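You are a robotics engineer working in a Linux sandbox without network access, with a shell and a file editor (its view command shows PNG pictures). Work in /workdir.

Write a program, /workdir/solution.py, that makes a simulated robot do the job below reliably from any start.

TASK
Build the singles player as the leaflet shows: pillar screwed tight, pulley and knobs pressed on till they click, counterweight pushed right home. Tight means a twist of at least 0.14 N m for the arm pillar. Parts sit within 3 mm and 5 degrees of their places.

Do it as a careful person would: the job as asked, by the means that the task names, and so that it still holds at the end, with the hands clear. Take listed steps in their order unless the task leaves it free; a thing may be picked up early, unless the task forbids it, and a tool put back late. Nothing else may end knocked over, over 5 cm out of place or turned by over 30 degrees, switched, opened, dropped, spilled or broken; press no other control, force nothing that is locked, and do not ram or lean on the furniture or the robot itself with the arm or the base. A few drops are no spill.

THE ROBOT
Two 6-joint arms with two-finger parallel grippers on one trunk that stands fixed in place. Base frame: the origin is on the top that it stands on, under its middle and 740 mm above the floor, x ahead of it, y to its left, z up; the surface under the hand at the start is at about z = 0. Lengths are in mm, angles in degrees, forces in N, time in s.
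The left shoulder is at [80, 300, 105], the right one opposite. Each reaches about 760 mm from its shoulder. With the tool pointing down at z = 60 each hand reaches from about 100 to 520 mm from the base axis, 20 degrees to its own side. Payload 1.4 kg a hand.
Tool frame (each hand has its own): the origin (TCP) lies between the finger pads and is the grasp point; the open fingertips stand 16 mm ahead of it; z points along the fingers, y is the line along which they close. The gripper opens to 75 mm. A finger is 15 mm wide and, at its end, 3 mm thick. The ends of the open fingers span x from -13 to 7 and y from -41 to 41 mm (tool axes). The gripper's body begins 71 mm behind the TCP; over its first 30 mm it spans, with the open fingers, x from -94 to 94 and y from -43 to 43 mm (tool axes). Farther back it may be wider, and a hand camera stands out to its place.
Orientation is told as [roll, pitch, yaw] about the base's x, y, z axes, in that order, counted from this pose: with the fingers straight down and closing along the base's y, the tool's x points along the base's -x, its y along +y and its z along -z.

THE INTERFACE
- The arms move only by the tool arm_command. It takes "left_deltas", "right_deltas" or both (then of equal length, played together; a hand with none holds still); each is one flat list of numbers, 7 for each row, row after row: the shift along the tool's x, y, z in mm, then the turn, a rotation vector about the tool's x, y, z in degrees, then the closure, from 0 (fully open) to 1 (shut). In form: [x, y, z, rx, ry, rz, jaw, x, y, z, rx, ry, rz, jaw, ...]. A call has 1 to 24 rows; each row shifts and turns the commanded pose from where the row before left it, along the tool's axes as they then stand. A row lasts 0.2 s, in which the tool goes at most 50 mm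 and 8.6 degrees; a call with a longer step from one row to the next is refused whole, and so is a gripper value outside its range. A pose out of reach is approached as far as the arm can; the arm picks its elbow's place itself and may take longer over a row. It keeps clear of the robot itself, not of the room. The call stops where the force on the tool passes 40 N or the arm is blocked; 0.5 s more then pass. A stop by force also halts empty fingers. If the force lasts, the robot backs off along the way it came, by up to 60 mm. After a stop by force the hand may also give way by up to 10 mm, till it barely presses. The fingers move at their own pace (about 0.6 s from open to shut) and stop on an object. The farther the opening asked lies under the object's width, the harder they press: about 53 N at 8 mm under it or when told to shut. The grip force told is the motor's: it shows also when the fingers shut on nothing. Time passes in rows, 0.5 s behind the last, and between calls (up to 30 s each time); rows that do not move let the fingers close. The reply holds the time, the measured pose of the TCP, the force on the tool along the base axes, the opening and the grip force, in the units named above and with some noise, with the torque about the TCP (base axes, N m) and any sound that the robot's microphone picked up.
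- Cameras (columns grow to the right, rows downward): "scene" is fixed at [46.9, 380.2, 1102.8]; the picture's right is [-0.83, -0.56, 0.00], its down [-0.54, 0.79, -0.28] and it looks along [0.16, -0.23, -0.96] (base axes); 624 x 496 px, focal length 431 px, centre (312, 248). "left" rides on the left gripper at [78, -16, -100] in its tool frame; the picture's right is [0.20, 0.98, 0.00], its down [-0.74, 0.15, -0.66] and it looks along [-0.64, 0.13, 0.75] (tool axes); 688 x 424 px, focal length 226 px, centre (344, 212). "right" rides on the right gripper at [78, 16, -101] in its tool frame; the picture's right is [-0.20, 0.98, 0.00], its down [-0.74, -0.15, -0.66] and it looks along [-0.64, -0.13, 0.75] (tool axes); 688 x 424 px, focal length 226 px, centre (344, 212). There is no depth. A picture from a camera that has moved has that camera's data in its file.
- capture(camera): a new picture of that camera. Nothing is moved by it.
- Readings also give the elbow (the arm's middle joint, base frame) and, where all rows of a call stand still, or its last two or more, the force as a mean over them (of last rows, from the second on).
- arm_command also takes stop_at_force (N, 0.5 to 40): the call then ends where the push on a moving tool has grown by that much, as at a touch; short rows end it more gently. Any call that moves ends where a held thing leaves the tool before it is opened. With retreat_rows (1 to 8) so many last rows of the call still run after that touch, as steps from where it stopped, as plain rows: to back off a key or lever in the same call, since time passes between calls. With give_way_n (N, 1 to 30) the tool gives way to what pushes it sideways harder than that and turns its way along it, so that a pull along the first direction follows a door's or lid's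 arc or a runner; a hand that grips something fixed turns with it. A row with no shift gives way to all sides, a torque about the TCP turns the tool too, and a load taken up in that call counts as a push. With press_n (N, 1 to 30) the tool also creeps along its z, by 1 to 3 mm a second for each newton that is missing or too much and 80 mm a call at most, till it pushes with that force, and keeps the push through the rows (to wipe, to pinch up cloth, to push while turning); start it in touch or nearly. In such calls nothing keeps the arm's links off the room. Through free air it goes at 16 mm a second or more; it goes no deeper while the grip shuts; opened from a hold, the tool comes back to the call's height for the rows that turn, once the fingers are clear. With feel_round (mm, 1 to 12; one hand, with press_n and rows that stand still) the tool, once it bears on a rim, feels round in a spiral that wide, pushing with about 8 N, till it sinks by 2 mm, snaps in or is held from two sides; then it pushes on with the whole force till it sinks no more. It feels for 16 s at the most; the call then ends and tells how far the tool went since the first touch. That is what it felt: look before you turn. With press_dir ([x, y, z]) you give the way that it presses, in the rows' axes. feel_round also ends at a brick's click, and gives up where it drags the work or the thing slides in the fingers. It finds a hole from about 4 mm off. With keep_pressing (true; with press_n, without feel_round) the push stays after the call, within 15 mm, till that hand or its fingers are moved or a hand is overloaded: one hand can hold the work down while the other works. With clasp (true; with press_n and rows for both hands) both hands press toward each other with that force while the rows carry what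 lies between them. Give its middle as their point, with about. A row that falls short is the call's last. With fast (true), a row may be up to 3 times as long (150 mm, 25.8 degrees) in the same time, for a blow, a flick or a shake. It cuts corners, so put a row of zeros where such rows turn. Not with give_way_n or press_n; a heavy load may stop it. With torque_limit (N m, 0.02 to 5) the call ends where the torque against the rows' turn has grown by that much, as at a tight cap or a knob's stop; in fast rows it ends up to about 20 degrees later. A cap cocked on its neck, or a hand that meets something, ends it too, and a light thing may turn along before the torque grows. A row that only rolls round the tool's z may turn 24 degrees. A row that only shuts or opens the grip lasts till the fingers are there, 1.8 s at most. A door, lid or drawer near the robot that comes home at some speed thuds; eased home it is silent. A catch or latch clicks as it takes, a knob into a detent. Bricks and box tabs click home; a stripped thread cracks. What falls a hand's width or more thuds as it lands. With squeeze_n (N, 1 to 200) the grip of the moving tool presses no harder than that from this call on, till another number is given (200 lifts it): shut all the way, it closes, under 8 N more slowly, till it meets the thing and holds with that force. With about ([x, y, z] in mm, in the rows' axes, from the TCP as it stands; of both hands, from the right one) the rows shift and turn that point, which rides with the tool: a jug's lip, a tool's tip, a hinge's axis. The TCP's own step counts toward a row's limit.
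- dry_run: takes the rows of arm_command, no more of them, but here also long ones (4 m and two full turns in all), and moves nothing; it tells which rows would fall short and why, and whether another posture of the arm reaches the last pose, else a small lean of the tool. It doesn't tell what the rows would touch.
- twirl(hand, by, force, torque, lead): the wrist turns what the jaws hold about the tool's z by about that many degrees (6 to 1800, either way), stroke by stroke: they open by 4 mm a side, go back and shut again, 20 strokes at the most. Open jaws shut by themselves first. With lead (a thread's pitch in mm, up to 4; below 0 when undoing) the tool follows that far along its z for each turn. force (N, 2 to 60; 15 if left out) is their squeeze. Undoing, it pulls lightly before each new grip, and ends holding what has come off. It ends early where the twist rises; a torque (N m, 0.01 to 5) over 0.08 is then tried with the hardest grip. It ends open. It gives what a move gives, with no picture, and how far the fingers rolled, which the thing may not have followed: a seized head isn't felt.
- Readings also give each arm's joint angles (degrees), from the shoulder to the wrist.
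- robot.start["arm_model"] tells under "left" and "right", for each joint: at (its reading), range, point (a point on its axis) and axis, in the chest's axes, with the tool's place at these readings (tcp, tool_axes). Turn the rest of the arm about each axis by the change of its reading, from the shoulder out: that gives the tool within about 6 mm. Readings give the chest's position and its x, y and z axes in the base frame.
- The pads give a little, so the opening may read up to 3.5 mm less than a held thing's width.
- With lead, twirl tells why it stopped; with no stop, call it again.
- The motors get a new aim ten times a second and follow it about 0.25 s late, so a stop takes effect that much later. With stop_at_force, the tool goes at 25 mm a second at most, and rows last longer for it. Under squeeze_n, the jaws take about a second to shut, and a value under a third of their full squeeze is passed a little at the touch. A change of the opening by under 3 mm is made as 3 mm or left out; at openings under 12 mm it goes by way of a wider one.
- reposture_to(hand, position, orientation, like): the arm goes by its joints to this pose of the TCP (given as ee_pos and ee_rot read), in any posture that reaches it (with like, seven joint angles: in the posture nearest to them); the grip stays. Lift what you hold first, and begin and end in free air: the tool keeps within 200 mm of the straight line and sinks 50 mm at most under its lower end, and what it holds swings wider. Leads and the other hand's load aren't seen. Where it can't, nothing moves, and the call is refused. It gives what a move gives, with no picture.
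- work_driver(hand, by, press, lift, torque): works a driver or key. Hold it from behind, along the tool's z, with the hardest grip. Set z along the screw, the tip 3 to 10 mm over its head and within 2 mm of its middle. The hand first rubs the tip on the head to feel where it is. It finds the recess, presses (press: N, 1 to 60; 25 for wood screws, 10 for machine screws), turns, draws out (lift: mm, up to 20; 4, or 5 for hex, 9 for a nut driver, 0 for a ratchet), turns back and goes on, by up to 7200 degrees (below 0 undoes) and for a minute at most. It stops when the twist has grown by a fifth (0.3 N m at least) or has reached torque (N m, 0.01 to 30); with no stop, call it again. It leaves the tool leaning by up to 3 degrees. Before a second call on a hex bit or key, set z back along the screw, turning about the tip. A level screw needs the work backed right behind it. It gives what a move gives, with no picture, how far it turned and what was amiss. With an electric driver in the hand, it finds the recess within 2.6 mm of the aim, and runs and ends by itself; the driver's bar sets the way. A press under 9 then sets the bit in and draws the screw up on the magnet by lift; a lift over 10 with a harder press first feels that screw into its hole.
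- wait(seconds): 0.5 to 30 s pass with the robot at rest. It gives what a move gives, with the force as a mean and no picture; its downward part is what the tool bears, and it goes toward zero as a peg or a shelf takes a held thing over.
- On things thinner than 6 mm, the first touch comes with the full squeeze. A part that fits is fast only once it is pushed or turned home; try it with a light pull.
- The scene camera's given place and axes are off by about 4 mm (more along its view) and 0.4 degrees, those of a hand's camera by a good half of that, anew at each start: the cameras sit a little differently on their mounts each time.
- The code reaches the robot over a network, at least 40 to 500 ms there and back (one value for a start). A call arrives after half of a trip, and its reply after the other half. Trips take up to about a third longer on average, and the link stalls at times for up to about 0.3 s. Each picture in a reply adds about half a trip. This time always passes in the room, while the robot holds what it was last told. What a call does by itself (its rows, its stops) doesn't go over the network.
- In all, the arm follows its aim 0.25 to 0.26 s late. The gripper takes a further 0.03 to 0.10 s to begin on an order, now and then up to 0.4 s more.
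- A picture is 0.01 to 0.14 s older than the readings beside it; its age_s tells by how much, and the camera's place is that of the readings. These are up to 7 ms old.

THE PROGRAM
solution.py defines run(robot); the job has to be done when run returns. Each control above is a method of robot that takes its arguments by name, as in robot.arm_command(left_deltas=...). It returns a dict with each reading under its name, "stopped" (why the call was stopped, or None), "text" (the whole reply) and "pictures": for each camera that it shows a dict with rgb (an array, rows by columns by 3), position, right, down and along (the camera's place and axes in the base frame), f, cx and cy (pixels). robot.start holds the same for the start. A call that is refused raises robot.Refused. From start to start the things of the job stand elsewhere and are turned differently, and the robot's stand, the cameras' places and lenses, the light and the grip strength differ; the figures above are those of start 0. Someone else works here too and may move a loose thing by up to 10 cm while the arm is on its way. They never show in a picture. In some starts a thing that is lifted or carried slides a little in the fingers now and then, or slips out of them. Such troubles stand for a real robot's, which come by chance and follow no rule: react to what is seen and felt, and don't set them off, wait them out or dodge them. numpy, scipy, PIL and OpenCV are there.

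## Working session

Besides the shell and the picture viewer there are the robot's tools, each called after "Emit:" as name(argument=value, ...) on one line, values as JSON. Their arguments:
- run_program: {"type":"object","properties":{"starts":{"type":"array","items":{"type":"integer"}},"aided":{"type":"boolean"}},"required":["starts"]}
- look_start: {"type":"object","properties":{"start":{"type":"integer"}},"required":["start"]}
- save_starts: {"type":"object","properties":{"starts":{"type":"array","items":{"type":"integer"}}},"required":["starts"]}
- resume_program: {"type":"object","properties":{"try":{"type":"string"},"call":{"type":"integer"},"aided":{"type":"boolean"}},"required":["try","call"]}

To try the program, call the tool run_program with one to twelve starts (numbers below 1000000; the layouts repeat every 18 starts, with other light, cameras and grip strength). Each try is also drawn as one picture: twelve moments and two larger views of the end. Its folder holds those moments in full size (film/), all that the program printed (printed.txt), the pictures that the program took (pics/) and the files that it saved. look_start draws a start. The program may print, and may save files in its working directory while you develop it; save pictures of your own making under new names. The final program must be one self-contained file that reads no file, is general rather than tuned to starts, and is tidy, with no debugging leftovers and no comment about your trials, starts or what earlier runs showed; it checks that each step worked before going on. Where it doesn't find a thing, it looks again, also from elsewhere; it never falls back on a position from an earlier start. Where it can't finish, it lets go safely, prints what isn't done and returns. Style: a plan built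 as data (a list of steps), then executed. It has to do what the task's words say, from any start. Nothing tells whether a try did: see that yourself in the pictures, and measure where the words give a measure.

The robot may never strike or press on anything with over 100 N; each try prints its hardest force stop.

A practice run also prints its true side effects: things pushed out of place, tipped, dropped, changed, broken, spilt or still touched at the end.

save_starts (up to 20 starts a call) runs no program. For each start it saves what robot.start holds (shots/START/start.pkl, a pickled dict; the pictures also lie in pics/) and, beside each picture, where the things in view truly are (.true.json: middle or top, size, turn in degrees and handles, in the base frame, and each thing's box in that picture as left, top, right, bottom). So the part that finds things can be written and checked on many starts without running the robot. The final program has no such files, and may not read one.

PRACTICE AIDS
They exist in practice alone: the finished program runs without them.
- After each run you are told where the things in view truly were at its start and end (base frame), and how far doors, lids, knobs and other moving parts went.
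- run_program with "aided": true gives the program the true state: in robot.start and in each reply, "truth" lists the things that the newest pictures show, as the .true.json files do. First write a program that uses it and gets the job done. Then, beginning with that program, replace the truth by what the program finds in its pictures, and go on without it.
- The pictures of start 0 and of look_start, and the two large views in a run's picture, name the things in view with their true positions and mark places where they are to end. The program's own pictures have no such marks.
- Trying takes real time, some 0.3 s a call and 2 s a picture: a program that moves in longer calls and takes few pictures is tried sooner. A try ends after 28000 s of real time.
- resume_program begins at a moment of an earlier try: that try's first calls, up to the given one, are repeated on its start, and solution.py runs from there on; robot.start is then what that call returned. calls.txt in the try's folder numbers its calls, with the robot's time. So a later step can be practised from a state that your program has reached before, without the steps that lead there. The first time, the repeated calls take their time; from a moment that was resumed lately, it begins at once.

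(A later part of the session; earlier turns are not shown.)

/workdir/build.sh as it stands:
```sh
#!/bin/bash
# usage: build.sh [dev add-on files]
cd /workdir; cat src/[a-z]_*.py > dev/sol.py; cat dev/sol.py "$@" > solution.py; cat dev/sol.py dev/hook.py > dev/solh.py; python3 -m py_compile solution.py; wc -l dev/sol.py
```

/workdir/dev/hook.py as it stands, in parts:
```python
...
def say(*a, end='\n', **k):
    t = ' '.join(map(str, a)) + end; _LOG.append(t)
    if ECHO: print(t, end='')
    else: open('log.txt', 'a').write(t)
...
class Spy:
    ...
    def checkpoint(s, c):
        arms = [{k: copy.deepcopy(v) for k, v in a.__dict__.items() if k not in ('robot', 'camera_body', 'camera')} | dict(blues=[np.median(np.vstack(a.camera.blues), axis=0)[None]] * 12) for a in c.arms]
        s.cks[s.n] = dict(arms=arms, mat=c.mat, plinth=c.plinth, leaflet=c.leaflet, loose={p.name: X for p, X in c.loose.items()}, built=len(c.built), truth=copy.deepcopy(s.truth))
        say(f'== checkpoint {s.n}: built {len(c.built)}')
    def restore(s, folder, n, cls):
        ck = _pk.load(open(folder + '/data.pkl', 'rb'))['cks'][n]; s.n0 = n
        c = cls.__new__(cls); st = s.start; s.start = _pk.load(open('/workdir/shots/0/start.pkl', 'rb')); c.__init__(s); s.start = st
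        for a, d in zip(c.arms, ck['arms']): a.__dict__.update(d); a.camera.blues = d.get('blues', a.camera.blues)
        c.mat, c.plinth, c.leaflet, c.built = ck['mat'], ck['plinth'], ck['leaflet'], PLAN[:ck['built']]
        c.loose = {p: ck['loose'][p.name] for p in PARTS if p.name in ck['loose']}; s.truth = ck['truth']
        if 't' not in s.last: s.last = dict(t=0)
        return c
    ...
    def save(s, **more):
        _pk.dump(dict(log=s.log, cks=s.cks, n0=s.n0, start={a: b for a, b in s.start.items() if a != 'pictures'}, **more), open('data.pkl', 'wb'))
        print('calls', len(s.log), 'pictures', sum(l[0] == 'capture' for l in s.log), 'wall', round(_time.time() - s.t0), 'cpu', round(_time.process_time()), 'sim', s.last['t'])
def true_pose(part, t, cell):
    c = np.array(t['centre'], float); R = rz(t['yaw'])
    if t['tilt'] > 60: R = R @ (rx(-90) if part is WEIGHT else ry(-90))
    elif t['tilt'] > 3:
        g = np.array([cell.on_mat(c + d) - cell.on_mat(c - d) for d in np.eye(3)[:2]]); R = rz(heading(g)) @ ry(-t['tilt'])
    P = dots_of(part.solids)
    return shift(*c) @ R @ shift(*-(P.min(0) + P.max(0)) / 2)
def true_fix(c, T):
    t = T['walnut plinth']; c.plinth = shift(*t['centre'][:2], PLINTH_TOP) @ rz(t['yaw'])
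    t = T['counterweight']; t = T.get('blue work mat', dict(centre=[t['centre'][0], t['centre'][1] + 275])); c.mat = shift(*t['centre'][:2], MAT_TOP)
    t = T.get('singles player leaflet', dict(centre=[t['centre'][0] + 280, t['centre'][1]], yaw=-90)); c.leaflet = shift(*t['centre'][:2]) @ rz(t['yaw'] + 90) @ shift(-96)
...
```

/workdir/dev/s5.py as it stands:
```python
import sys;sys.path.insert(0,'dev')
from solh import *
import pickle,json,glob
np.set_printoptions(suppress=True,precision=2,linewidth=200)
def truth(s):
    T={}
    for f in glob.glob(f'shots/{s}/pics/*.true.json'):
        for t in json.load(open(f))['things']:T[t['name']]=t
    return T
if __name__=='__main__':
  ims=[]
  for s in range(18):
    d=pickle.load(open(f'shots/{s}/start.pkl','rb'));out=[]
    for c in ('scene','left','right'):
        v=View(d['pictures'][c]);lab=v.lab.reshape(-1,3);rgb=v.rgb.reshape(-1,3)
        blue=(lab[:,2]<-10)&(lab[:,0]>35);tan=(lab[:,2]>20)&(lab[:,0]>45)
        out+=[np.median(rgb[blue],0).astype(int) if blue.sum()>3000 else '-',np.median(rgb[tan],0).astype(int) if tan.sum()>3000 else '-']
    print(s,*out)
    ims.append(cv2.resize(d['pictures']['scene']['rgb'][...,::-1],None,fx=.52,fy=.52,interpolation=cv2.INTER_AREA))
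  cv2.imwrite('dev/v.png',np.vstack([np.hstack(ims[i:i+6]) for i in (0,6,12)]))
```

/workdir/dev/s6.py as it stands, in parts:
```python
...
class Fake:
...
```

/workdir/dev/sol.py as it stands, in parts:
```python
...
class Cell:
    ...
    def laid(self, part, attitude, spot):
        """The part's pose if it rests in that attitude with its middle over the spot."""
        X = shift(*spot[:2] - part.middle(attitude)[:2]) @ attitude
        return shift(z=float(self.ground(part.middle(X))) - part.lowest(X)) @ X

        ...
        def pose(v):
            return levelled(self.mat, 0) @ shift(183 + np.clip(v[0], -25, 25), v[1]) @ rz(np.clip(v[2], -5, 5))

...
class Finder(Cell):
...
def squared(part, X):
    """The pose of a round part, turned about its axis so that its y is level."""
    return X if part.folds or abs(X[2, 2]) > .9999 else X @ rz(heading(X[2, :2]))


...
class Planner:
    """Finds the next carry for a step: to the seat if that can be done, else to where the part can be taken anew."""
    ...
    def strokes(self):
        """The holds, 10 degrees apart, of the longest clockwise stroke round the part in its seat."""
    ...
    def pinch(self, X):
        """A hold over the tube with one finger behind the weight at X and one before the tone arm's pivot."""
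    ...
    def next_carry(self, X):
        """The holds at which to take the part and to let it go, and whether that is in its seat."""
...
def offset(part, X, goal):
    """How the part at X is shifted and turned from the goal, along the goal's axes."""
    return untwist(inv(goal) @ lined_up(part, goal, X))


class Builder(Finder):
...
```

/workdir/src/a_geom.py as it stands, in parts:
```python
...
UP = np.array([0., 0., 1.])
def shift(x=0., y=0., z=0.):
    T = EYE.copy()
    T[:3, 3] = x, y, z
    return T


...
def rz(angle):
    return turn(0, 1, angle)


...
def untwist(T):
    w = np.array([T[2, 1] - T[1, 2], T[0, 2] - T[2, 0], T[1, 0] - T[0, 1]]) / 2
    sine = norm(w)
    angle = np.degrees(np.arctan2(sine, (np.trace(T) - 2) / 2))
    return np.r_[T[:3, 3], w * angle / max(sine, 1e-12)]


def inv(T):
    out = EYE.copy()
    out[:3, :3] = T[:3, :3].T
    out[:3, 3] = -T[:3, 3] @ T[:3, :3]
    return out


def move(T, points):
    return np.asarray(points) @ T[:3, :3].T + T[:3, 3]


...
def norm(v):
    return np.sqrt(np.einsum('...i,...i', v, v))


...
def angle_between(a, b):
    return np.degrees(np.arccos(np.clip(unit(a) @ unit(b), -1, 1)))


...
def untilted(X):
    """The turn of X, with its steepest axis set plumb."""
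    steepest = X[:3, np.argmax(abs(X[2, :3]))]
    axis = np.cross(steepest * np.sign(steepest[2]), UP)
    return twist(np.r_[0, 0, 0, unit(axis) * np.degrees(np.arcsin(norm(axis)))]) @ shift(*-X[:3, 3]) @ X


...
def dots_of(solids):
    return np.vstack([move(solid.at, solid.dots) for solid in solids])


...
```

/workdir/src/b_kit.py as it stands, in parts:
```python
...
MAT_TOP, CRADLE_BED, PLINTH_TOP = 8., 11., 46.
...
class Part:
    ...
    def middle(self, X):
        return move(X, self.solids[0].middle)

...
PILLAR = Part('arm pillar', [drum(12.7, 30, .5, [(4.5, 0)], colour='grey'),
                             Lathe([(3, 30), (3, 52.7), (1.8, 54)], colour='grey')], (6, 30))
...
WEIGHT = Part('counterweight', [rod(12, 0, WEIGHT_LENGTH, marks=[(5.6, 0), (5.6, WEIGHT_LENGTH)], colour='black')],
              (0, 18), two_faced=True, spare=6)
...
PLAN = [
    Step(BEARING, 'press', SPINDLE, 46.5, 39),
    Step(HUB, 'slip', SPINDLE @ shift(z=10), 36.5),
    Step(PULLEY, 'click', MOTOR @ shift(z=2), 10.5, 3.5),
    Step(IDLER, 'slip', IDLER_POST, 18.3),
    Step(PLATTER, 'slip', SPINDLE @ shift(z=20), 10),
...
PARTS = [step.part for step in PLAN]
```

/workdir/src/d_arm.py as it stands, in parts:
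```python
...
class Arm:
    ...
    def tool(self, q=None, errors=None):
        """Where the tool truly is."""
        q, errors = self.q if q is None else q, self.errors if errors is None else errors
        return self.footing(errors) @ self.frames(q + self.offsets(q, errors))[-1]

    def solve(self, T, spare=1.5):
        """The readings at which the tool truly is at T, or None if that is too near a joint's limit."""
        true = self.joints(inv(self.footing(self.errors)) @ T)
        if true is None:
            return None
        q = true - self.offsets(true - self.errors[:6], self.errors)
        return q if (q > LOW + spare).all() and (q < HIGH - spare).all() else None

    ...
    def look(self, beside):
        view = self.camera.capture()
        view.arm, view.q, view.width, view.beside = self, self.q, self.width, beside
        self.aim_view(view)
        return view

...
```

```bash
cd /workdir && cat > dev/log.py <<'E'


def _r(x, n=1): return np.round(np.asarray(x, float), n) + 0
def _true(c, part, extra=False):
    T = c.robot.truth; t = T.get(part.name)
    if not t or 'walnut plinth' not in T: return ''
    p = T['walnut plinth']; P = shift(*p['centre'][:2], PLINTH_TOP) @ rz(p['yaw'])
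    seat = P @ _SEATS[part.name]; D = dots_of(part.solids)
    rel = np.array(t['centre']) - move(seat, (D.min(0) + D.max(0)) / 2)
    return f" TRUE {t['centre'] if norm(rel) > 70 else 'rel' + str(_r(rel @ seat[:3, :3]))} yaw {t['yaw']} tilt {t['tilt']}" + (f" plinth {p['centre'][:2]} {p['yaw']}" if extra else '')
_SEATS = {s.part.name: s.seat for s in PLAN}
def _line(c, what, *a): say(f'[{c.robot.n} t{c.robot.last["t"]:.0f}] {what}', *a)
def _wrap(cls, name):
    def deco(after):
        f = getattr(cls, name)
        def g(self, *a, **k):
            r = f(self, *a, **k); after(self, r, *a, **k); return r
        setattr(cls, name, g)
    return deco
_M = []
_fit = fit
_F = []
def fit(*a, **k):
    r = _fit(*a, **k); _F.append(r); del _F[:-12]; return r
@_wrap(Finder, 'rated')
def _(c, r, views, part, seen, screens): _M.append((r, seen.support))
_study0 = Finder.study
def _study(c, view, part):
    X = c.loose[part]; _M.clear()
    try: _study0(c, view, part)
    finally: _line(c, 'study', part.name.split()[-1], 'merit', _r(max(_M), 2), 'change', _r(offset(part, c.loose[part], X)) if part in c.loose else 'GONE', 'at', _r(part.middle(c.loose.get(part, X)), 0), round(angle_between(c.loose.get(part, X)[:3, 2], UP)), _true(c, part))
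Finder.study = _study
@_wrap(Finder, 'find')
def _(c, r, part, views, chart): _line(c, 'find', part.name, len(views), _r(r.merit, 2), *([_r(part.middle(r.pose), 0), round(angle_between(r.pose[:3, 2], UP))] if r.merit else []), _true(c, part))
@_wrap(Builder, 'inspect')
def _(c, r, view, part, screens=()):
    T = c.held.arm.tool(view.q); _line(c, '  held', 'sup', _r(r.support, 2), r.count, 'slid', _r(untwist(inv(T) @ r.pose @ c.taken.grip)), _true(c, part) if screens else '')
_seat0 = Builder.sight_seat
def _seat(c, view, step, screens):
    P = c.plinth; _F.clear(); r = None
    try: r = _seat0(c, view, step, screens); return r
    finally: _line(c, '  seat', 'sup', _r([f.support for f in _F], 2), _r(untwist(inv(P @ step.seat) @ r)) if r is not None else 'GONE')
Builder.sight_seat = _seat
_check0 = Builder.check
def _check(c, step, arm):
    _M.clear(); r = None
    try: r = _check0(c, step, arm); return r
    finally: _line(c, 'check', step.part.name.split()[-1], 'merit', _r(max(_M or [0]), 2), _r(offset(step.part, *r)) if r else 'GONE', 'fast', c.fast, _true(c, step.part, True))
Builder.check = _check
@_wrap(Builder, 'grasp')
def _(c, r, part, hold): _line(c, 'grasp', hold.arm.name, 'lean', round(angle_between(-hold.tool[:3, 2], UP)), 'width', _r(hold.arm.width - hold.width), 'miss', _r(untwist(inv(hold.tool) @ hold.arm.tool())))
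@_wrap(Arm, 'push')
def _(a, r, goal, way, most, beyond=1.5): say(f'    [{a.robot.n}] push', most, 'short', _r(r), 'miss', _r(untwist(inv(goal) @ a.tool())), 'f', _r(a.force, 0), 'SNAP' * a.snapped)
@_wrap(Builder, 'enter')
def _(c, r, step, goal, way): _line(c, 'enter', _r(r), 'of', step.travel)
@_wrap(Builder, 'stroke')
def _(c, r, hold, seat, span, squeeze, torque, pace): _line(c, 'stroke', span, squeeze, torque, '->', r[0], r[1], *([c.look(hold.arm) and _true(c, PILLAR, True)] if LOOKS and squeeze > 50 else []))
@_wrap(Builder, 'squeeze')
def _(c, r, step): _line(c, 'squeezed', c.fast)
@_wrap(Arm, 'grip')
def _(a, r, width, **k):
    if k.get('squeeze_n') == 45: say('    width', a.width)
@_wrap(Planner, 'next_carry')
def _(p, r, X): _line(p.cell, 'plan', p.part.name, r[0].arm.name, 'final' if r[2] else 'to ' + str(_r(r[1].pose[:3, 3], 0)), 'cost', _r([r[0].cost, r[1].cost]), 'q', _r(r[0].arm.solve(r[0].tool), 0), _r(r[0].arm.solve(r[1].tool), 0))
_recover0 = Builder.recover
def _recover(c, step, trouble):
    _line(c, 'TROUBLE', step.part.name, trouble); print('T', c.robot.n, step.part.name.split()[-1], trouble); return _recover0(c, step, trouble)
Builder.recover = _recover
_carry0 = Builder.carry_out
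def _carry(c, step):
    c.robot.checkpoint(c); return _carry0(c, step)
Builder.carry_out = _carry
_prepare0 = Builder.prepare
def _prepare(c):
    if RESUME:
        d = c.robot.restore(*RESUME, Builder); c.__dict__.update(d.__dict__); PLAN[:] = PLAN[len(c.built):]; return
    _prepare0(c); T = c.robot.truth
    if 'walnut plinth' in T:
        p = T['walnut plinth']; G = c.plinth @ inv(shift(*p['centre'][:2], PLINTH_TOP) @ rz(p['yaw']))
        say('gauge', untwist(inv(c.plinth) @ G @ c.plinth), *[_r(a.errors) for a in c.arms])
    if STEPS: PLAN[:] = [PLAN[i] for i in STEPS]
Builder.prepare = _prepare
STEPS = RESUME = None
LOOKS = True
_run = run
def run(robot):
    spy = Spy(robot)
    try: _run(spy)
    finally:
        if not isinstance(robot, Replay): spy.save()
E
sed -i 's/if k not in (.robot., .camera_body., .camera.)}/if k not in ("robot", "camera_body", "camera")}/' dev/hook.py
cat > dev/s9.py <<'E'
from s6 import *
def world(s):
    c=Builder(Fake(s));T=truth(s);true_fix(c,T)
    for p in PARTS:
        if p.name in T:
            X=true_pose(p,T[p.name],c);c.loose[p]=X if 3<T[p.name]['tilt']<60 or p is WEIGHT else c.laid(p,X,p.middle(X))
    return c
def lean(h): T=h.tool;return int(round(np.degrees(np.arcsin(T[2,0]))))
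if __name__=='__main__':
  for s in map(int,sys.argv[1:]):
    c=world(s);out=[];t=time.time()
    for st in PLAN:
        o=st.part.name.split()[-1][:5]+':'
        if st.part in c.loose:
          for n in range(4):
            try: a,b,fin=Planner(c,st).next_carry(c.loose[st.part])
            except Trouble as e: o+='!!'+str(e);break
            o+=f'{a.arm.name[0].upper()}{lean(a)}/{lean(b)}'+('' if fin else f'@{b.pose[0,3]:.0f},{b.pose[1,3]:.0f}>')
            if fin:break
            X=b.pose;c.loose[st.part]=c.laid(st.part,untilted(squared(st.part,X) if X[2,2]<.7 else X),st.part.middle(X))
          try:
            if st.how=='squeeze': h=Planner(c,st).pinch(c.plinth@st.seat@shift(z=19));o+=f'+{h.arm.name[0]}{lean(h)}'
            if st.how=='screw': h=Planner(c,st).strokes();o+=f'+{h[0].arm.name[0]}{lean(h[0])}x{len(h)}'
          except Trouble as e: o+='!!'+str(e)
          del c.loose[st.part]
        c.built.append(st);out.append(o)
    print(s,*out,round(time.time()-t))
E
cat dev/s6.py | head -20; ./build.sh; (python3 dev/s9.py 0 1 2 3 4 5 6 7 8 > /tmp/a 2>&1 & python3 dev/s9.py 9 10 11 12 13 14 15 16 17 > /tmp/b 2>&1; wait; cat /tmp/a /tmp/b)
```

```text
from s5 import *
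import time
class Fake:
    def __init__(s,n): s.start=pickle.load(open(f'shots/{n}/start.pkl','rb'))
    class Refused(Exception): pass
    def capture(s,camera): return s.start
    def dry_run(s,**k): raise s.Refused
if __name__=='__main__':
  for s in range(18):
    t=time.time();c=Cell(Fake(s));v=c.overview();T=truth(s)
    c.mat = c.find_flat([v], MAT, ['table'], MAT_TOP, (25, 70, 4), (0,));c.mat = fit([v], MAT, c.mat, FLAT, rounds=FINE).pose;c.find_plinth([v]);c.find_leaflet([v])
    o=[]
    for n,X,a in (('blue work mat', c.mat,90), ('walnut plinth', c.plinth,0), ('singles player leaflet', c.leaflet@shift(96),90)):
        if n in T:o+=[np.r_[X[:2,3]-T[n]['centre'][:2],(heading(X[:,0])-a-T[n]['yaw']+180)%360-180].round(0)]
    print(s,*o,round(time.time()-t,1))
  t=time.time();print(np.array(c.calibration_postures(c.arms[0],7)),time.time()-t);print(np.array(c.calibration_postures(c.arms[1],7)))
1954 dev/sol.py
0 beari:L-23/7 hub:L-7/-7 pulle:L-7/-7 wheel:L-15/-15 platt:L-7/-7 adapt:L-7/-7 pilla:R-45/45+l-7x11 rest:R-15/-15 arm:L-15/-15 count:L-23/-23+l-20 knob:R-15/-15 knob:L-38/-38 5
1 beari:L-7/-7 hub:L-7/-7 pulle:L-7/-7 wheel:L-7/-7 platt:L-15/-15 adapt:L-7/-7 pilla:R-30/-30@149,-11>L30/-44@160,0>L-7/-7+l0x11 rest:L-45/-45 arm:L-15/-15 count:L-8/-8+l-10 knob:L-15/-15 knob:R-15/-15 11
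2 beari:R-7/-7 hub:R-7/-7 pulle:R-7/-7 wheel:R-7/-7 platt:R-15/-15 adapt:R22/22 pilla:R-8/-8@359,-461>R22/-52@250,-570>R-7/-7+r0x11 rest:R-7/-7 arm:R-7/-7 count:R-8/-8+r0 knob:R-7/-7 knob:R-7/-7 12
3 beari:!!no hand can get at the brass bearing or at its seat hub:L-7/-7 pulle:!!no hand can get at the motor pulley or at its seat wheel:R-15/-15 platt:L-7/-7 adapt:L-7/-7 pilla:R-30/44@250,-30>L-7/-7+l0x11 rest:R-23/-23 arm:L-15/-15 count:L-38/-38+l0 knob:R-30/-30 knob:R-7/-7@190,0>L-7/-7 9
4 beari:L-7/-7 hub:L-7/-7 pulle:L-7/-7 wheel:L-18/0 platt:L-15/-15 adapt:L-7/-7 pilla:R-45/45+l-7x11 rest:R-15/-15 arm:L-15/-15 count:L-23/-23+l-20 knob:R-15/-15 knob:R-38/-38 5
5 beari:L-7/-7 hub:L-7/-7 pulle:L-7/-7 wheel:R-15/-15 platt:L-15/-15 adapt:R-15/-15 pilla:R-30/-30@340,-465>R22/-52@400,-360>R-7/-7+r0x11 rest:R-7/-7 arm:R-15/-15 count:R-15/-15+r-10 knob:R-7/-7 knob:R-7/-7 11
6 beari:L-7/-7 hub:L-7/-7 pulle:L-7/-7 wheel:L-7/-7 platt:L-7/-7 adapt:R-4/15 pilla:R-30/44@160,-60>L-15/-15+l-7x11 rest:R-23/-23 arm:R-38/-38 count:R-23/-19+l-20 knob:R-15/-15 knob:R-7/-7 8
7 beari:R-15/-15 hub:L-15/-15 pulle:L-15/-15 wheel:L-23/0 platt:L-15/-15 adapt:L0/-15 pilla:R-15/-15@351,-469>R38/-53+r0x11 rest:R-7/-7 arm:R-15/-15 count:R-15/-15+r-10 knob:R-7/-7 knob:R-15/-15 10
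8 beari:R-7/-7 hub:R-7/-7 pulle:R-7/-7 wheel:R-7/-7 platt:R-30/-30 adapt:R-7/-7 pilla:R7/7@355,-450>R-45/45+r0x11 rest:R-15/-15 arm:R-7/-7 count:R7/7+r0 knob:R-7/-7 knob:R-7/-7 11
9 beari:L-7/-7 hub:L-7/-7 pulle:L-7/-7 wheel:L-7/-7 platt:L-7/-7 adapt:L-22/-7 pilla:R-38/52+r-7x11 rest:R-7/-7 arm:R7/7 count:R-15/-15+r-20 knob:R-7/-7 knob:R-23/-23 5
10 beari:L-7/-7 hub:L-7/-7 pulle: wheel:L-16/0 platt:L-15/-15 adapt:L-7/-7 pilla:R-38/52+l0x11 rest:R-30/-30 arm:L-23/-23 count:L-23/-23+l0 knob:L-23/-23 knob:L-38/-38 5
11 beari:R-7/-7 hub:R-7/-7 pulle:R-7/-7 wheel:R-7/-7 platt:R-30/-30 adapt:R-7/-7 pilla:R-7/-7@269,-521>R-38/52+r0x11 rest:R-15/-15 arm:R-23/-23 count:R-8/-8+r0 knob:R-7/-7 knob:R-15/-15 10
12 beari:L-7/-7 hub:L-7/-7 pulle:L-7/-7 wheel:L-7/-7 platt:L-7/-7 adapt:L-7/-7 pilla:R-8/-8@160,-15>L-45/45+l-7x11 rest:R-15/-15 arm:L-15/-15 count:L-23/-23+l-20 knob:R-15/-15 knob:L-38/-38 12
13 beari:L-7/-7 hub:L-7/-7 pulle:L-7/-7 wheel:L-7/-7 platt:L-7/-7 adapt:L-7/-7 pilla:R-38/36@160,0>L-15/-15+l0x11 rest:R-15/-15@220,0>L-15/-15 arm:L-15/-15 count:L-15/-15+l-10 knob:L-15/-15 knob:L-23/-23 6
14 beari:L-24/0 hub: pulle:L-7/-7 wheel:L-15/-15 platt:L-15/-15 adapt:L-7/-7 pilla:L-38/52+l0x11 rest:L-45/-45 arm:L-7/-7 count:L-8/-8+l0 knob:L-15/-15 knob:L-23/-23 5
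15 beari:L-7/-7 hub:L-7/-7 pulle:L-7/-7 wheel:L-15/-15 platt:L-15/-15 adapt:L-7/-7 pilla:R-8/-8@160,-15>L-45/45+l-7x11 rest:R-45/-45 arm:L-23/-23 count:L-15/-14+l-10 knob:R-23/-23 knob:R-7/-7 12
16 beari:L-7/-7 hub:L2/7 pulle:L-7/-7 wheel:L-7/-7 platt:L-15/-15 adapt:L-7/-7 pilla:L-38/52+l0x11 rest:R-30/-30 arm:L-15/-15 count:L-15/-15+l-10 knob:L-15/-15 knob:L-23/-23 5
17 beari:L-7/-7 hub:L-7/-7 pulle:L-7/-7 wheel:L-7/-7 platt:L-7/-7 adapt:L-7/-7 pilla:R-45/45+l0x11 rest:R-7/-7 arm:R-15/-15 count:R-15/-15+l-10 knob:R-7/-7 knob:R-30/-30 6
```

```bash
cd /workdir && ./build.sh dev/hook.py dev/log.py
```

```text
1954 dev/sol.py
```

Emit:
run_program(starts=[27,28,29,30,31,32,33,34,35], aided=true)

```text
start 27: the program ran to its end; ended at 336 s after 150 calls; force stops 0; side effects: none; picture: runs/017_start27/film.png
truly, at the start (base frame, mm): walnut plinth middle [340.0, 60.0, 51.0], turned -90.0 degrees; brass bearing middle [217.0, 247.0, 13.0], turned -176.0 degrees; platter hub middle [255.0, 328.0, 18.0], turned -90.0 degrees; idler wheel middle [111.0, -39.0, 9.0], turned -125.0 degrees; spoked platter middle [471.0, 402.0, 13.0], turned 73.0 degrees; singles adapter middle [185.0, 57.0, 11.0], turned 42.0 degrees; arm rest middle [450.0, -285.0, 32.0], turned -90.0 degrees; tone arm middle [404.0, -150.0, 19.0], turned 93.0 degrees; counterweight middle [355.0, -215.0, 23.0], turned -90.0 degrees; motor pulley middle [188.0, 414.0, 8.0], turned -9.0 degrees; arm pillar middle [470.0, -240.0, 21.0], turned 102.0 degrees; speed knob middle [429.0, -339.0, 17.0], turned 0.0 degrees; volume knob middle [294.0, -285.0, 17.0], turned -94.0 degrees; blue work mat middle [355.0, 60.0, 7.0], turned -90.0 degrees; singles player leaflet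 middle [626.0, 56.0, 133.0], turned -90.0 degrees
truly, at the end (base frame, mm): walnut plinth middle [340.0, 60.0, 51.0], turned -90.0 degrees; brass bearing middle [345.0, 98.0, 51.0], turned 151.0 degrees; platter hub middle [255.0, 328.0, 18.0], turned -90.0 degrees; idler wheel middle [111.0, -39.0, 9.0], turned -125.0 degrees; spoked platter middle [471.0, 402.0, 13.0], turned 73.0 degrees; singles adapter middle [185.0, 57.0, 11.0], turned 42.0 degrees; arm rest middle [450.0, -285.0, 32.0], turned -90.0 degrees; tone arm middle [404.0, -150.0, 19.0], turned 93.0 degrees; counterweight middle [355.0, -215.0, 23.0], turned -90.0 degrees; motor pulley middle [188.0, 414.0, 8.0], turned -9.0 degrees; arm pillar middle [470.0, -240.0, 21.0], turned 102.0 degrees; speed knob middle [429.0, -339.0, 17.0], turned 0.0 degrees; volume knob middle [294.0, -285.0, 17.0], turned -94.0 degrees
T 129 hub no hand can get at the platter hub or at its seat
T 131 hub no hand can get at the platter hub or at its seat
T 132 hub no hand can get at the platter hub or at its seat
T 133 hub no hand can get at the platter hub or at its seat
T 134 hub no hand can get at the platter hub or at its seat
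T 135 hub no hand can get at the platter hub or at its seat
T 136 hub no hand can get at the platter hub or at its seat
T 137 hub no hand can get at the platter hub or at its seat
T 138 hub no hand can get at the platter hub or at its seat
T 139 hub no hand can get at the platter hub or at its seat
T 140 hub no hand can get at the platter hub or at its seat
T 141 hub no hand can get at the platter hub or at its seat
T 142 hub no hand can get at the platter hub or at its seat
T 143 hub no hand can get at the platter hub or at its seat
T 144 hub no hand can get at the platter hub or at its seat
T 145 hub no hand can get at the platter hub or at its seat
T 146 hub no hand can get at the platter hub or at its seat
T 147 hub no hand can get at the platter hub or at its seat
T 148 hub no hand can get at the platter hub or at its seat
Stopped, as no hand can get at the platter hub or at its seat. Not fitted: platter hub, motor pulley, idler wheel, spoked platter, singles adapter, arm pillar, arm rest, tone arm, counterweight, volume knob, speed knob.
calls 150 pictures 38 wall 642 cpu 67 sim 336.3

start 28: the program ran to its end; ended at 268 s after 103 calls; force stops 0; side effects: none; picture: runs/017_start28/film.png
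truly, at the start (base frame, mm): walnut plinth middle [306.0, 195.0, 51.0], turned -164.0 degrees; brass bearing middle [217.0, 371.0, 13.0], turned 16.0 degrees; platter hub middle [92.0, 477.0, 10.0], turned -178.0 degrees; idler wheel middle [185.0, -129.0, 13.0], turned -118.0 degrees; spoked platter middle [467.0, 504.0, 13.0], turned -105.0 degrees; singles adapter middle [245.0, -43.0, 15.0], turned 63.0 degrees; arm rest middle [450.0, -185.0, 32.0], turned -90.0 degrees; tone arm middle [418.0, -30.0, 19.0], turned -91.0 degrees; counterweight middle [355.0, -115.0, 23.0], turned -90.0 degrees; motor pulley middle [227.0, 435.0, 16.0], turned 148.0 degrees; arm pillar middle [426.0, -127.0, 21.0], turned 60.0 degrees; speed knob middle [331.0, -230.0, 17.0], turned 41.0 degrees; volume knob middle [315.0, -185.0, 17.0], turned -90.0 degrees; blue work mat middle [355.0, 160.0, 7.0], turned -90.0 degrees; singles player leaflet middle [644.0, 153.0, 133.0], turned -90.0 degrees
truly, at the end (base frame, mm): walnut plinth middle [306.0, 195.0, 51.0], turned -164.0 degrees; brass bearing middle [217.0, 371.0, 13.0], turned 16.0 degrees; platter hub middle [92.0, 477.0, 10.0], turned -178.0 degrees; idler wheel middle [185.0, -129.0, 13.0], turned -118.0 degrees; spoked platter middle [467.0, 504.0, 13.0], turned -105.0 degrees; singles adapter middle [245.0, -43.0, 15.0], turned 63.0 degrees; arm rest middle [450.0, -185.0, 32.0], turned -90.0 degrees; tone arm middle [418.0, -30.0, 19.0], turned -91.0 degrees; counterweight middle [355.0, -115.0, 23.0], turned -90.0 degrees; motor pulley middle [227.0, 435.0, 16.0], turned 148.0 degrees; speed knob middle [331.0, -230.0, 17.0], turned 41.0 degrees; volume knob middle [315.0, -185.0, 17.0], turned -90.0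 degrees; blue work mat middle [355.0, 160.0, 7.0], turned -90.0 degrees
T 82 bearing no hand can get at the brass bearing or at its seat
T 83 bearing no hand can get at the brass bearing or at its seat
T 84 bearing no hand can get at the brass bearing or at its seat
T 85 bearing no hand can get at the brass bearing or at its seat
T 86 bearing no hand can get at the brass bearing or at its seat
T 87 bearing no hand can get at the brass bearing or at its seat
T 88 bearing no hand can get at the brass bearing or at its seat
T 89 bearing no hand can get at the brass bearing or at its seat
T 90 bearing no hand can get at the brass bearing or at its seat
T 91 bearing no hand can get at the brass bearing or at its seat
T 92 bearing no hand can get at the brass bearing or at its seat
T 93 bearing no hand can get at the brass bearing or at its seat
T 94 bearing no hand can get at the brass bearing or at its seat
T 95 bearing no hand can get at the brass bearing or at its seat
T 96 bearing no hand can get at the brass bearing or at its seat
T 97 bearing no hand can get at the brass bearing or at its seat
T 98 bearing no hand can get at the brass bearing or at its seat
T 99 bearing no hand can get at the brass bearing or at its seat
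T 100 bearing no hand can get at the brass bearing or at its seat
Stopped, as no hand can get at the brass bearing or at its seat. Not fitted: brass bearing, platter hub, motor pulley, idler wheel, spoked platter, singles adapter, arm pillar, arm rest, tone arm, counterweight, volume knob, speed knob.
calls 103 pictures 33 wall 448 cpu 50 sim 268.3

start 29: the program ran to its end; ended at 582 s after 359 calls; force stops 0; side effects: none; picture: runs/017_start29/film.png
truly, at the start (base frame, mm): walnut plinth middle [344.0, -262.0, 51.0], turned 169.0 degrees; brass bearing middle [68.0, -163.0, 5.0], turned 46.0 degrees; platter hub middle [260.0, 70.0, 18.0], turned -91.0 degrees; idler wheel middle [92.0, -507.0, 9.0], turned 12.0 degrees; spoked platter middle [424.0, 109.0, 13.0], turned 100.0 degrees; singles adapter middle [246.0, -558.0, 15.0], turned 66.0 degrees; arm rest middle [452.0, -570.0, 32.0], turned -90.0 degrees; tone arm middle [361.0, -424.0, 19.0], turned -90.0 degrees; counterweight middle [358.0, -499.0, 23.0], turned -90.0 degrees; motor pulley middle [210.0, 79.0, 16.0], turned 103.0 degrees; arm pillar middle [420.0, -485.0, 21.0], turned -73.0 degrees; speed knob middle [395.0, -623.0, 17.0], turned 48.0 degrees; volume knob middle [317.0, -569.0, 17.0], turned -90.0 degrees; blue work mat middle [360.0, -224.0, 7.0], turned -90.0 degrees
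truly, at the end (base frame, mm): walnut plinth middle [344.0, -262.0, 51.0], turned 169.0 degrees; brass bearing middle [381.0, -273.0, 51.0], turned -99.0 degrees; platter hub middle [381.0, -274.0, 66.0], turned -146.0 degrees; idler wheel middle [92.0, -507.0, 9.0], turned 12.0 degrees; spoked platter middle [424.0, 109.0, 13.0], turned 100.0 degrees; singles adapter middle [246.0, -558.0, 15.0], turned 66.0 degrees; arm rest middle [452.0, -570.0, 32.0], turned -90.0 degrees; tone arm middle [361.0, -423.0, 19.0], turned -90.0 degrees; counterweight middle [358.0, -499.0, 23.0], turned -90.0 degrees; motor pulley middle [420.0, -331.0, 56.0], turned 32.0 degrees; arm pillar middle [418.0, -487.0, 21.0], turned -136.0 degrees; speed knob middle [395.0, -623.0, 17.0], turned 48.0 degrees; volume knob middle [317.0, -569.0, 17.0], turned -90.0 degrees; blue work mat middle [360.0, -224.0, 7.0], turned -90.0 degrees
T 150 bearing the right arm was stopped: None
T 338 wheel no hand can get at the idler wheel or at its seat
T 340 wheel no hand can get at the idler wheel or at its seat
T 341 wheel no hand can get at the idler wheel or at its seat
T 342 wheel no hand can get at the idler wheel or at its seat
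T 343 wheel no hand can get at the idler wheel or at its seat
T 344 wheel no hand can get at the idler wheel or at its seat
T 345 wheel no hand can get at the idler wheel or at its seat
T 346 wheel no hand can get at the idler wheel or at its seat
T 347 wheel no hand can get at the idler wheel or at its seat
T 348 wheel no hand can get at the idler wheel or at its seat
T 349 wheel no hand can get at the idler wheel or at its seat
T 350 wheel no hand can get at the idler wheel or at its seat
T 351 wheel no hand can get at the idler wheel or at its seat
T 352 wheel no hand can get at the idler wheel or at its seat
T 353 wheel no hand can get at the idler wheel or at its seat
T 354 wheel no hand can get at the idler wheel or at its seat
T 355 wheel no hand can get at the idler wheel or at its seat
T 356 wheel no hand can get at the idler wheel or at its seat
T 357 wheel no hand can get at the idler wheel or at its seat
Stopped, as no hand can get at the idler wheel or at its seat. Not fitted: idler wheel, spoked platter, singles adapter, arm pillar, arm rest, tone arm, counterweight, volume knob, speed knob.
calls 359 pictures 50 wall 1067 cpu 76 sim 581.8

start 30: the program ran to its end; ended at 290 s after 102 calls; force stops 0; side effects: none; picture: runs/017_start30/film.png
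truly, at the start (base frame, mm): walnut plinth middle [340.0, 160.0, 51.0], turned -90.0 degrees; brass bearing middle [212.0, 358.0, 13.0], turned 37.0 degrees; platter hub middle [214.0, 434.0, 18.0], turned 106.0 degrees; spoked platter middle [423.0, 462.0, 13.0], turned 87.0 degrees; singles adapter middle [121.0, 206.0, 7.0], turned -19.0 degrees; arm rest middle [450.0, -185.0, 32.0], turned -90.0 degrees; tone arm middle [491.0, 103.0, 19.0], turned 179.0 degrees; counterweight middle [355.0, -115.0, 23.0], turned -90.0 degrees; motor pulley middle [267.0, 529.0, 16.0], turned -126.0 degrees; arm pillar middle [429.0, -66.0, 21.0], turned -131.0 degrees; speed knob middle [392.0, -223.0, 17.0], turned 83.0 degrees; volume knob middle [329.0, -240.0, 17.0], turned 126.0 degrees; blue work mat middle [355.0, 160.0, 7.0], turned -90.0 degrees; singles player leaflet middle [636.0, 189.0, 133.0], turned -92.0 degrees
truly, at the end (base frame, mm): walnut plinth middle [340.0, 160.0, 51.0], turned -90.0 degrees; brass bearing middle [212.0, 358.0, 13.0], turned 37.0 degrees; platter hub middle [214.0, 434.0, 18.0], turned 106.0 degrees; idler wheel middle [136.0, -60.0, 9.0], turned 37.0 degrees; spoked platter middle [423.0, 462.0, 13.0], turned 87.0 degrees; singles adapter middle [121.0, 206.0, 7.0], turned -19.0 degrees; arm rest middle [450.0, -185.0, 32.0], turned -90.0 degrees; tone arm middle [491.0, 103.0, 19.0], turned 179.0 degrees; counterweight middle [355.0, -115.0, 23.0], turned -90.0 degrees; motor pulley middle [267.0, 529.0, 16.0], turned -126.0 degrees; arm pillar middle [429.0, -66.0, 21.0], turned -131.0 degrees; speed knob middle [392.0, -223.0, 17.0], turned 83.0 degrees; volume knob middle [329.0, -240.0, 17.0], turned 126.0 degrees;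 blue work mat middle [355.0, 160.0, 7.0], turned -90.0 degrees
T 81 bearing no hand can get at the brass bearing or at its seat
T 82 bearing no hand can get at the brass bearing or at its seat
T 83 bearing no hand can get at the brass bearing or at its seat
T 84 bearing no hand can get at the brass bearing or at its seat
T 85 bearing no hand can get at the brass bearing or at its seat
T 86 bearing no hand can get at the brass bearing or at its seat
T 87 bearing no hand can get at the brass bearing or at its seat
T 88 bearing no hand can get at the brass bearing or at its seat
T 89 bearing no hand can get at the brass bearing or at its seat
T 90 bearing no hand can get at the brass bearing or at its seat
T 91 bearing no hand can get at the brass bearing or at its seat
T 92 bearing no hand can get at the brass bearing or at its seat
T 93 bearing no hand can get at the brass bearing or at its seat
T 94 bearing no hand can get at the brass bearing or at its seat
T 95 bearing no hand can get at the brass bearing or at its seat
T 96 bearing no hand can get at the brass bearing or at its seat
T 97 bearing no hand can get at the brass bearing or at its seat
T 98 bearing no hand can get at the brass bearing or at its seat
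T 99 bearing no hand can get at the brass bearing or at its seat
Stopped, as no hand can get at the brass bearing or at its seat. Not fitted: brass bearing, platter hub, motor pulley, idler wheel, spoked platter, singles adapter, arm pillar, arm rest, tone arm, counterweight, volume knob, speed knob.
calls 102 pictures 33 wall 487 cpu 58 sim 289.6

start 31: the program crashed; ended at 901 s after 525 calls; force stops 0; side effects: player rest is still touched; picture: runs/017_start31/film.png
truly, at the start (base frame, mm): walnut plinth middle [357.0, 252.0, 51.0], turned -11.0 degrees; brass bearing middle [205.0, 551.0, 13.0], turned -81.0 degrees; platter hub middle [139.0, 441.0, 10.0], turned 37.0 degrees; idler wheel middle [206.0, -48.0, 17.0], turned -10.0 degrees; spoked platter middle [368.0, 565.0, 13.0], turned 89.0 degrees; singles adapter middle [152.0, 73.0, 7.0], turned -145.0 degrees; arm rest middle [451.0, -89.0, 32.0], turned -90.0 degrees; tone arm middle [359.0, 56.0, 19.0], turned -90.0 degrees; counterweight middle [356.0, -19.0, 23.0], turned -90.0 degrees; motor pulley middle [54.0, 543.0, 8.0], turned 23.0 degrees; arm pillar middle [479.0, -46.0, 21.0], turned 91.0 degrees; speed knob middle [416.0, -89.0, 17.0], turned 135.0 degrees; volume knob middle [316.0, -89.0, 17.0], turned -90.0 degrees; blue work mat middle [355.0, 256.0, 7.0], turned -90.0 degrees; singles player leaflet middle [636.0, 270.0, 133.0], turned -88.0 degrees
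truly, at the end (base frame, mm): walnut plinth middle [358.0, 252.0, 51.0], turned -11.0 degrees; platter hub middle [322.0, 264.0, 66.0], turned -58.0 degrees; idler wheel middle [296.0, 300.0, 55.0], turned 24.0 degrees; spoked platter middle [321.0, 264.0, 71.0], turned 79.0 degrees; singles adapter middle [321.0, 264.0, 83.0], turned -94.0 degrees; arm rest middle [443.0, -80.0, 54.0], turned -90.0 degrees; tone arm middle [359.0, 56.0, 19.0], turned -90.0 degrees; counterweight middle [356.0, -19.0, 23.0], turned -90.0 degrees; arm pillar middle [467.0, 290.0, 75.0], turned 20.0 degrees; speed knob middle [416.0, -89.0, 17.0], turned 135.0 degrees; volume knob middle [316.0, -89.0, 17.0], turned -90.0 degrees; blue work mat middle [356.0, 256.0, 7.0], turned -90.0 degrees; singles player leaflet middle [636.0, 270.0, 133.0], turned -88.0 degrees
calls 525 pictures 98 wall 2222 cpu 85 sim 901.3
Traceback (most recent call last):
  File "solution.py", line 2118, in run
    try: _run(spy)
         ~~~~^^^^^
  File "solution.py", line 1950, in run
    builder.carry_out(step)
    ~~~~~~~~~~~~~~~~~^^^^^^
  File "solution.py", line 2101, in _carry
    c.robot.checkpoint(c); return _carry0(c, step)
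                                  ~~~~~~~^^^^^^^^^
  File "solution.py", line 1926, in carry_out
    self.bring(step)
    ~~~~~~~~~~^^^^^^
  File "solution.py", line 1872, in bring
    if not self.pick(part, take):
           ~~~~~~~~~^^^^^^^^^^^^
  File "solution.py", line 1712, in pick
    if not self.withdraw(arm):
           ~~~~~~~~~~~~~^^^^^
  File "solution.py", line 1691, in withdraw
    return arm.drive(path)
           ~~~~~~~~~^^^^^^
  File "solution.py", line 788, in drive
    self.droop += .4 * (run > .8) * (self.q - self.joints(self.aim) + way * PLAY - self.droop)
                                     ~~~~~~~^~~~~~~~~~~~~~~~~~~~~~~
TypeError: unsupported operand type(s) for -: 'NoneType' and 'float'

start 32: the program ran to its end; ended at 1371 s after 864 calls; force stops 0; side effects: none; picture: runs/017_start32/film.png
truly, at the start (base frame, mm): walnut plinth middle [372.0, 258.0, 51.0], turned -169.0 degrees; brass bearing middle [192.0, 426.0, 10.0], turned -20.0 degrees; platter hub middle [235.0, 559.0, 18.0], turned 52.0 degrees; idler wheel middle [216.0, -102.0, 17.0], turned 156.0 degrees; spoked platter middle [409.0, 607.0, 13.0], turned 64.0 degrees; singles adapter middle [151.0, -14.0, 7.0], turned -118.0 degrees; arm rest middle [450.0, -85.0, 32.0], turned -90.0 degrees; tone arm middle [358.0, 61.0, 19.0], turned -90.0 degrees; motor pulley middle [64.0, 516.0, 8.0], turned -17.0 degrees; arm pillar middle [419.0, 3.0, 21.0], turned -43.0 degrees; speed knob middle [387.0, -100.0, 17.0], turned 12.0 degrees; volume knob middle [310.0, -116.0, 17.0], turned 82.0 degrees; blue work mat middle [355.0, 260.0, 7.0], turned -90.0 degrees; singles player leaflet middle [635.0, 260.0, 133.0], turned -90.0 degrees
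truly, at the end (base frame, mm): walnut plinth middle [373.0, 258.0, 51.0], turned -169.0 degrees; platter hub middle [412.0, 260.0, 66.0], turned -13.0 degrees; idler wheel middle [448.0, 235.0, 55.0], turned -164.0 degrees; spoked platter middle [412.0, 261.0, 71.0], turned 10.0 degrees; singles adapter middle [412.0, 260.0, 83.0], turned -46.0 degrees; arm rest middle [450.0, -85.0, 32.0], turned -90.0 degrees; tone arm middle [358.0, 60.0, 19.0], turned -90.0 degrees; counterweight middle [355.0, -15.0, 23.0], turned -90.0 degrees; arm pillar middle [286.0, 182.0, 75.0], turned -130.0 degrees; speed knob middle [387.0, -100.0, 17.0], turned 12.0 degrees; volume knob middle [310.0, -116.0, 17.0], turned 83.0 degrees; blue work mat middle [356.0, 260.0, 7.0], turned -90.0 degrees
T 98 bearing the left arm was stopped: None
T 293 pulley the motor pulley does not go on
T 691 rest no hand can get at the arm rest or at its seat
T 701 rest no hand can get at the arm rest or at its seat
T 710 rest no hand can get at the arm rest or at its seat
T 719 rest no hand can get at the arm rest or at its seat
T 728 rest no hand can get at the arm rest or at its seat
T 737 rest no hand can get at the arm rest or at its seat
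T 746 rest no hand can get at the arm rest or at its seat
T 755 rest no hand can get at the arm rest or at its seat
T 764 rest no hand can get at the arm rest or at its seat
T 773 rest no hand can get at the arm rest or at its seat
T 782 rest no hand can get at the arm rest or at its seat
T 791 rest no hand can get at the arm rest or at its seat
T 800 rest no hand can get at the arm rest or at its seat
T 809 rest no hand can get at the arm rest or at its seat
T 818 rest no hand can get at the arm rest or at its seat
T 827 rest no hand can get at the arm rest or at its seat
T 836 rest no hand can get at the arm rest or at its seat
T 845 rest no hand can get at the arm rest or at its seat
T 854 rest no hand can get at the arm rest or at its seat
Stopped, as no hand can get at the arm rest or at its seat. Not fitted: arm rest, tone arm, counterweight, volume knob, speed knob.
calls 864 pictures 124 wall 3712 cpu 129 sim 1370.5

start 33: the program ran to its end; ended at 259 s after 96 calls; force stops 0; side effects: none; picture: runs/017_start33/film.png
truly, at the start (base frame, mm): walnut plinth middle [370.0, 135.0, 51.0], turned 0.0 degrees; brass bearing middle [207.0, 278.0, 13.0], turned -3.0 degrees; platter hub middle [251.0, 387.0, 18.0], turned -176.0 degrees; idler wheel middle [228.0, -154.0, 17.0], turned 100.0 degrees; spoked platter middle [468.0, 530.0, 13.0], turned 149.0 degrees; singles adapter middle [111.0, 138.0, 7.0], turned -62.0 degrees; arm rest middle [455.0, -163.0, 32.0], turned -90.0 degrees; tone arm middle [313.0, -20.0, 19.0], turned -96.0 degrees; counterweight middle [360.0, -93.0, 23.0], turned -90.0 degrees; motor pulley middle [104.0, 459.0, 8.0], turned -18.0 degrees; arm pillar middle [469.0, -120.0, 21.0], turned 120.0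 degrees; speed knob middle [386.0, -134.0, 17.0], turned -135.0 degrees; volume knob middle [340.0, -217.0, 17.0], turned 124.0 degrees; blue work mat middle [361.0, 182.0, 7.0], turned -90.0 degrees; singles player leaflet middle [643.0, 50.0, 133.0], turned -91.0 degrees
truly, at the end (base frame, mm): walnut plinth middle [370.0, 135.0, 51.0], turned 0.0 degrees; brass bearing middle [207.0, 278.0, 13.0], turned -3.0 degrees; platter hub middle [251.0, 387.0, 18.0], turned -176.0 degrees; idler wheel middle [228.0, -154.0, 17.0], turned 100.0 degrees; spoked platter middle [468.0, 530.0, 13.0], turned 149.0 degrees; singles adapter middle [111.0, 138.0, 7.0], turned -62.0 degrees; arm rest middle [455.0, -163.0, 32.0], turned -90.0 degrees; tone arm middle [313.0, -20.0, 19.0], turned -96.0 degrees; counterweight middle [360.0, -93.0, 23.0], turned -90.0 degrees; motor pulley middle [104.0, 459.0, 8.0], turned -18.0 degrees; arm pillar middle [469.0, -120.0, 21.0], turned 120.0 degrees; speed knob middle [386.0, -134.0, 17.0], turned -135.0 degrees; volume knob middle [340.0, -217.0, 17.0], turned 124.0 degrees; blue work mat middle [361.0, 182.0, 7.0], turned -90.0 degrees
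T 76 bearing no hand can get at the brass bearing or at its seat
T 77 bearing no hand can get at the brass bearing or at its seat
T 78 bearing no hand can get at the brass bearing or at its seat
T 79 bearing no hand can get at the brass bearing or at its seat
T 80 bearing no hand can get at the brass bearing or at its seat
T 81 bearing no hand can get at the brass bearing or at its seat
T 82 bearing no hand can get at the brass bearing or at its seat
T 83 bearing no hand can get at the brass bearing or at its seat
T 84 bearing no hand can get at the brass bearing or at its seat
T 85 bearing no hand can get at the brass bearing or at its seat
T 86 bearing no hand can get at the brass bearing or at its seat
T 87 bearing no hand can get at the brass bearing or at its seat
T 88 bearing no hand can get at the brass bearing or at its seat
T 89 bearing no hand can get at the brass bearing or at its seat
T 90 bearing no hand can get at the brass bearing or at its seat
T 91 bearing no hand can get at the brass bearing or at its seat
T 92 bearing no hand can get at the brass bearing or at its seat
T 93 bearing no hand can get at the brass bearing or at its seat
T 94 bearing no hand can get at the brass bearing or at its seat
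Stopped, as no hand can get at the brass bearing or at its seat. Not fitted: brass bearing, platter hub, motor pulley, idler wheel, spoked platter, singles adapter, arm pillar, arm rest, tone arm, counterweight, volume knob, speed knob.
calls 96 pictures 33 wall 460 cpu 63 sim 258.9

start 34: the program ran to its end; ended at 373 s after 164 calls; force stops 0; side effects: none; picture: runs/017_start34/film.png
truly, at the start (base frame, mm): walnut plinth middle [340.0, 260.0, 51.0], turned -90.0 degrees; platter hub middle [181.0, 326.0, 15.0], turned 108.0 degrees; idler wheel middle [121.0, 108.0, 9.0], turned 153.0 degrees; spoked platter middle [415.0, 609.0, 13.0], turned 52.0 degrees; singles adapter middle [208.0, 30.0, 15.0], turned -113.0 degrees; arm rest middle [450.0, -85.0, 32.0], turned -90.0 degrees; tone arm middle [358.0, 61.0, 19.0], turned -90.0 degrees; counterweight middle [355.0, -15.0, 23.0], turned -90.0 degrees; arm pillar middle [482.0, -6.0, 21.0], turned -19.0 degrees; speed knob middle [400.0, -126.0, 17.0], turned -78.0 degrees; volume knob middle [337.0, -115.0, 17.0], turned -59.0 degrees; blue work mat middle [355.0, 260.0, 7.0], turned -90.0 degrees; singles player leaflet middle [632.0, 252.0, 133.0], turned -92.0 degrees
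truly, at the end (base frame, mm): walnut plinth middle [340.0, 260.0, 51.0], turned -90.0 degrees; brass bearing middle [345.0, 298.0, 51.0], turned -142.0 degrees; platter hub middle [181.0, 326.0, 15.0], turned 108.0 degrees; idler wheel middle [121.0, 108.0, 9.0], turned 153.0 degrees; spoked platter middle [415.0, 609.0, 13.0], turned 52.0 degrees; singles adapter middle [208.0, 30.0, 15.0], turned -113.0 degrees; arm rest middle [450.0, -85.0, 32.0], turned -90.0 degrees; tone arm middle [358.0, 61.0, 19.0], turned -90.0 degrees; counterweight middle [355.0, -15.0, 23.0], turned -90.0 degrees; arm pillar middle [482.0, -6.0, 21.0], turned -19.0 degrees; speed knob middle [400.0, -126.0, 17.0], turned -78.0 degrees; blue work mat middle [355.0, 260.0, 7.0], turned -90.0 degrees
T 143 hub no hand can get at the platter hub or at its seat
T 145 hub no hand can get at the platter hub or at its seat
T 146 hub no hand can get at the platter hub or at its seat
T 147 hub no hand can get at the platter hub or at its seat
T 148 hub no hand can get at the platter hub or at its seat
T 149 hub no hand can get at the platter hub or at its seat
T 150 hub no hand can get at the platter hub or at its seat
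T 151 hub no hand can get at the platter hub or at its seat
T 152 hub no hand can get at the platter hub or at its seat
T 153 hub no hand can get at the platter hub or at its seat
T 154 hub no hand can get at the platter hub or at its seat
T 155 hub no hand can get at the platter hub or at its seat
T 156 hub no hand can get at the platter hub or at its seat
T 157 hub no hand can get at the platter hub or at its seat
T 158 hub no hand can get at the platter hub or at its seat
T 159 hub no hand can get at the platter hub or at its seat
T 160 hub no hand can get at the platter hub or at its seat
T 161 hub no hand can get at the platter hub or at its seat
T 162 hub no hand can get at the platter hub or at its seat
Stopped, as no hand can get at the platter hub or at its seat. Not fitted: platter hub, motor pulley, idler wheel, spoked platter, singles adapter, arm pillar, arm rest, tone arm, counterweight, volume knob, speed knob.
calls 164 pictures 37 wall 710 cpu 92 sim 372.5

start 35: the program ran to its end; ended at 281 s after 102 calls; force stops 0; side effects: none; picture: runs/017_start35/film.png
truly, at the start (base frame, mm): walnut plinth middle [290.0, 110.0, 51.0], turned -90.0 degrees; brass bearing middle [88.0, 48.0, 5.0], turned 43.0 degrees; platter hub middle [169.0, 387.0, 18.0], turned -38.0 degrees; spoked platter middle [337.0, 413.0, 13.0], turned 159.0 degrees; singles adapter middle [102.0, -25.0, 7.0], turned 95.0 degrees; arm rest middle [400.0, -235.0, 32.0], turned -90.0 degrees; tone arm middle [308.0, -89.0, 19.0], turned -90.0 degrees; counterweight middle [305.0, -165.0, 23.0], turned -90.0 degrees; motor pulley middle [190.0, 451.0, 16.0], turned -37.0 degrees; arm pillar middle [407.0, -144.0, 21.0], turned 63.0 degrees; speed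 knob middle [351.0, -210.0, 17.0], turned -90.0 degrees; volume knob middle [283.0, -270.0, 17.0], turned -136.0 degrees; blue work mat middle [305.0, 110.0, 7.0], turned -90.0 degrees; singles player leaflet middle [583.0, 135.0, 133.0], turned -92.0 degrees; seed starter leaflet middle [574.0, 360.0, -237.0], turned -90.0 degrees
truly, at the end (base frame, mm): walnut plinth middle [290.0, 110.0, 51.0], turned -90.0 degrees; brass bearing middle [88.0, 48.0, 5.0], turned 43.0 degrees; platter hub middle [169.0, 387.0, 18.0], turned -38.0 degrees; idler wheel middle [59.0, -99.0, 9.0], turned 146.0 degrees; spoked platter middle [337.0, 413.0, 13.0], turned 159.0 degrees; singles adapter middle [102.0, -25.0, 7.0], turned 95.0 degrees; arm rest middle [400.0, -235.0, 32.0], turned -90.0 degrees; tone arm middle [308.0, -89.0, 19.0], turned -90.0 degrees; counterweight middle [305.0, -165.0, 23.0], turned -90.0 degrees; motor pulley middle [190.0, 451.0, 16.0], turned -37.0 degrees; arm pillar middle [407.0, -144.0, 21.0], turned 63.0 degrees; speed knob middle [351.0, -210.0, 17.0], turned -90.0 degrees; volume knob middle [283.0, -270.0, 17.0], turned -136.0 degrees
T 82 bearing no hand can get at the brass bearing or at its seat
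T 83 bearing no hand can get at the brass bearing or at its seat
T 84 bearing no hand can get at the brass bearing or at its seat
T 85 bearing no hand can get at the brass bearing or at its seat
T 86 bearing no hand can get at the brass bearing or at its seat
T 87 bearing no hand can get at the brass bearing or at its seat
T 88 bearing no hand can get at the brass bearing or at its seat
T 89 bearing no hand can get at the brass bearing or at its seat
T 90 bearing no hand can get at the brass bearing or at its seat
T 91 bearing no hand can get at the brass bearing or at its seat
T 92 bearing no hand can get at the brass bearing or at its seat
T 93 bearing no hand can get at the brass bearing or at its seat
T 94 bearing no hand can get at the brass bearing or at its seat
T 95 bearing no hand can get at the brass bearing or at its seat
T 96 bearing no hand can get at the brass bearing or at its seat
T 97 bearing no hand can get at the brass bearing or at its seat
T 98 bearing no hand can get at the brass bearing or at its seat
T 99 bearing no hand can get at the brass bearing or at its seat
T 100 bearing no hand can get at the brass bearing or at its seat
Stopped, as no hand can get at the brass bearing or at its seat. Not fitted: brass bearing, platter hub, motor pulley, idler wheel, spoked platter, singles adapter, arm pillar, arm rest, tone arm, counterweight, volume knob, speed knob.
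calls 102 pictures 33 wall 475 cpu 54 sim 281.1
```

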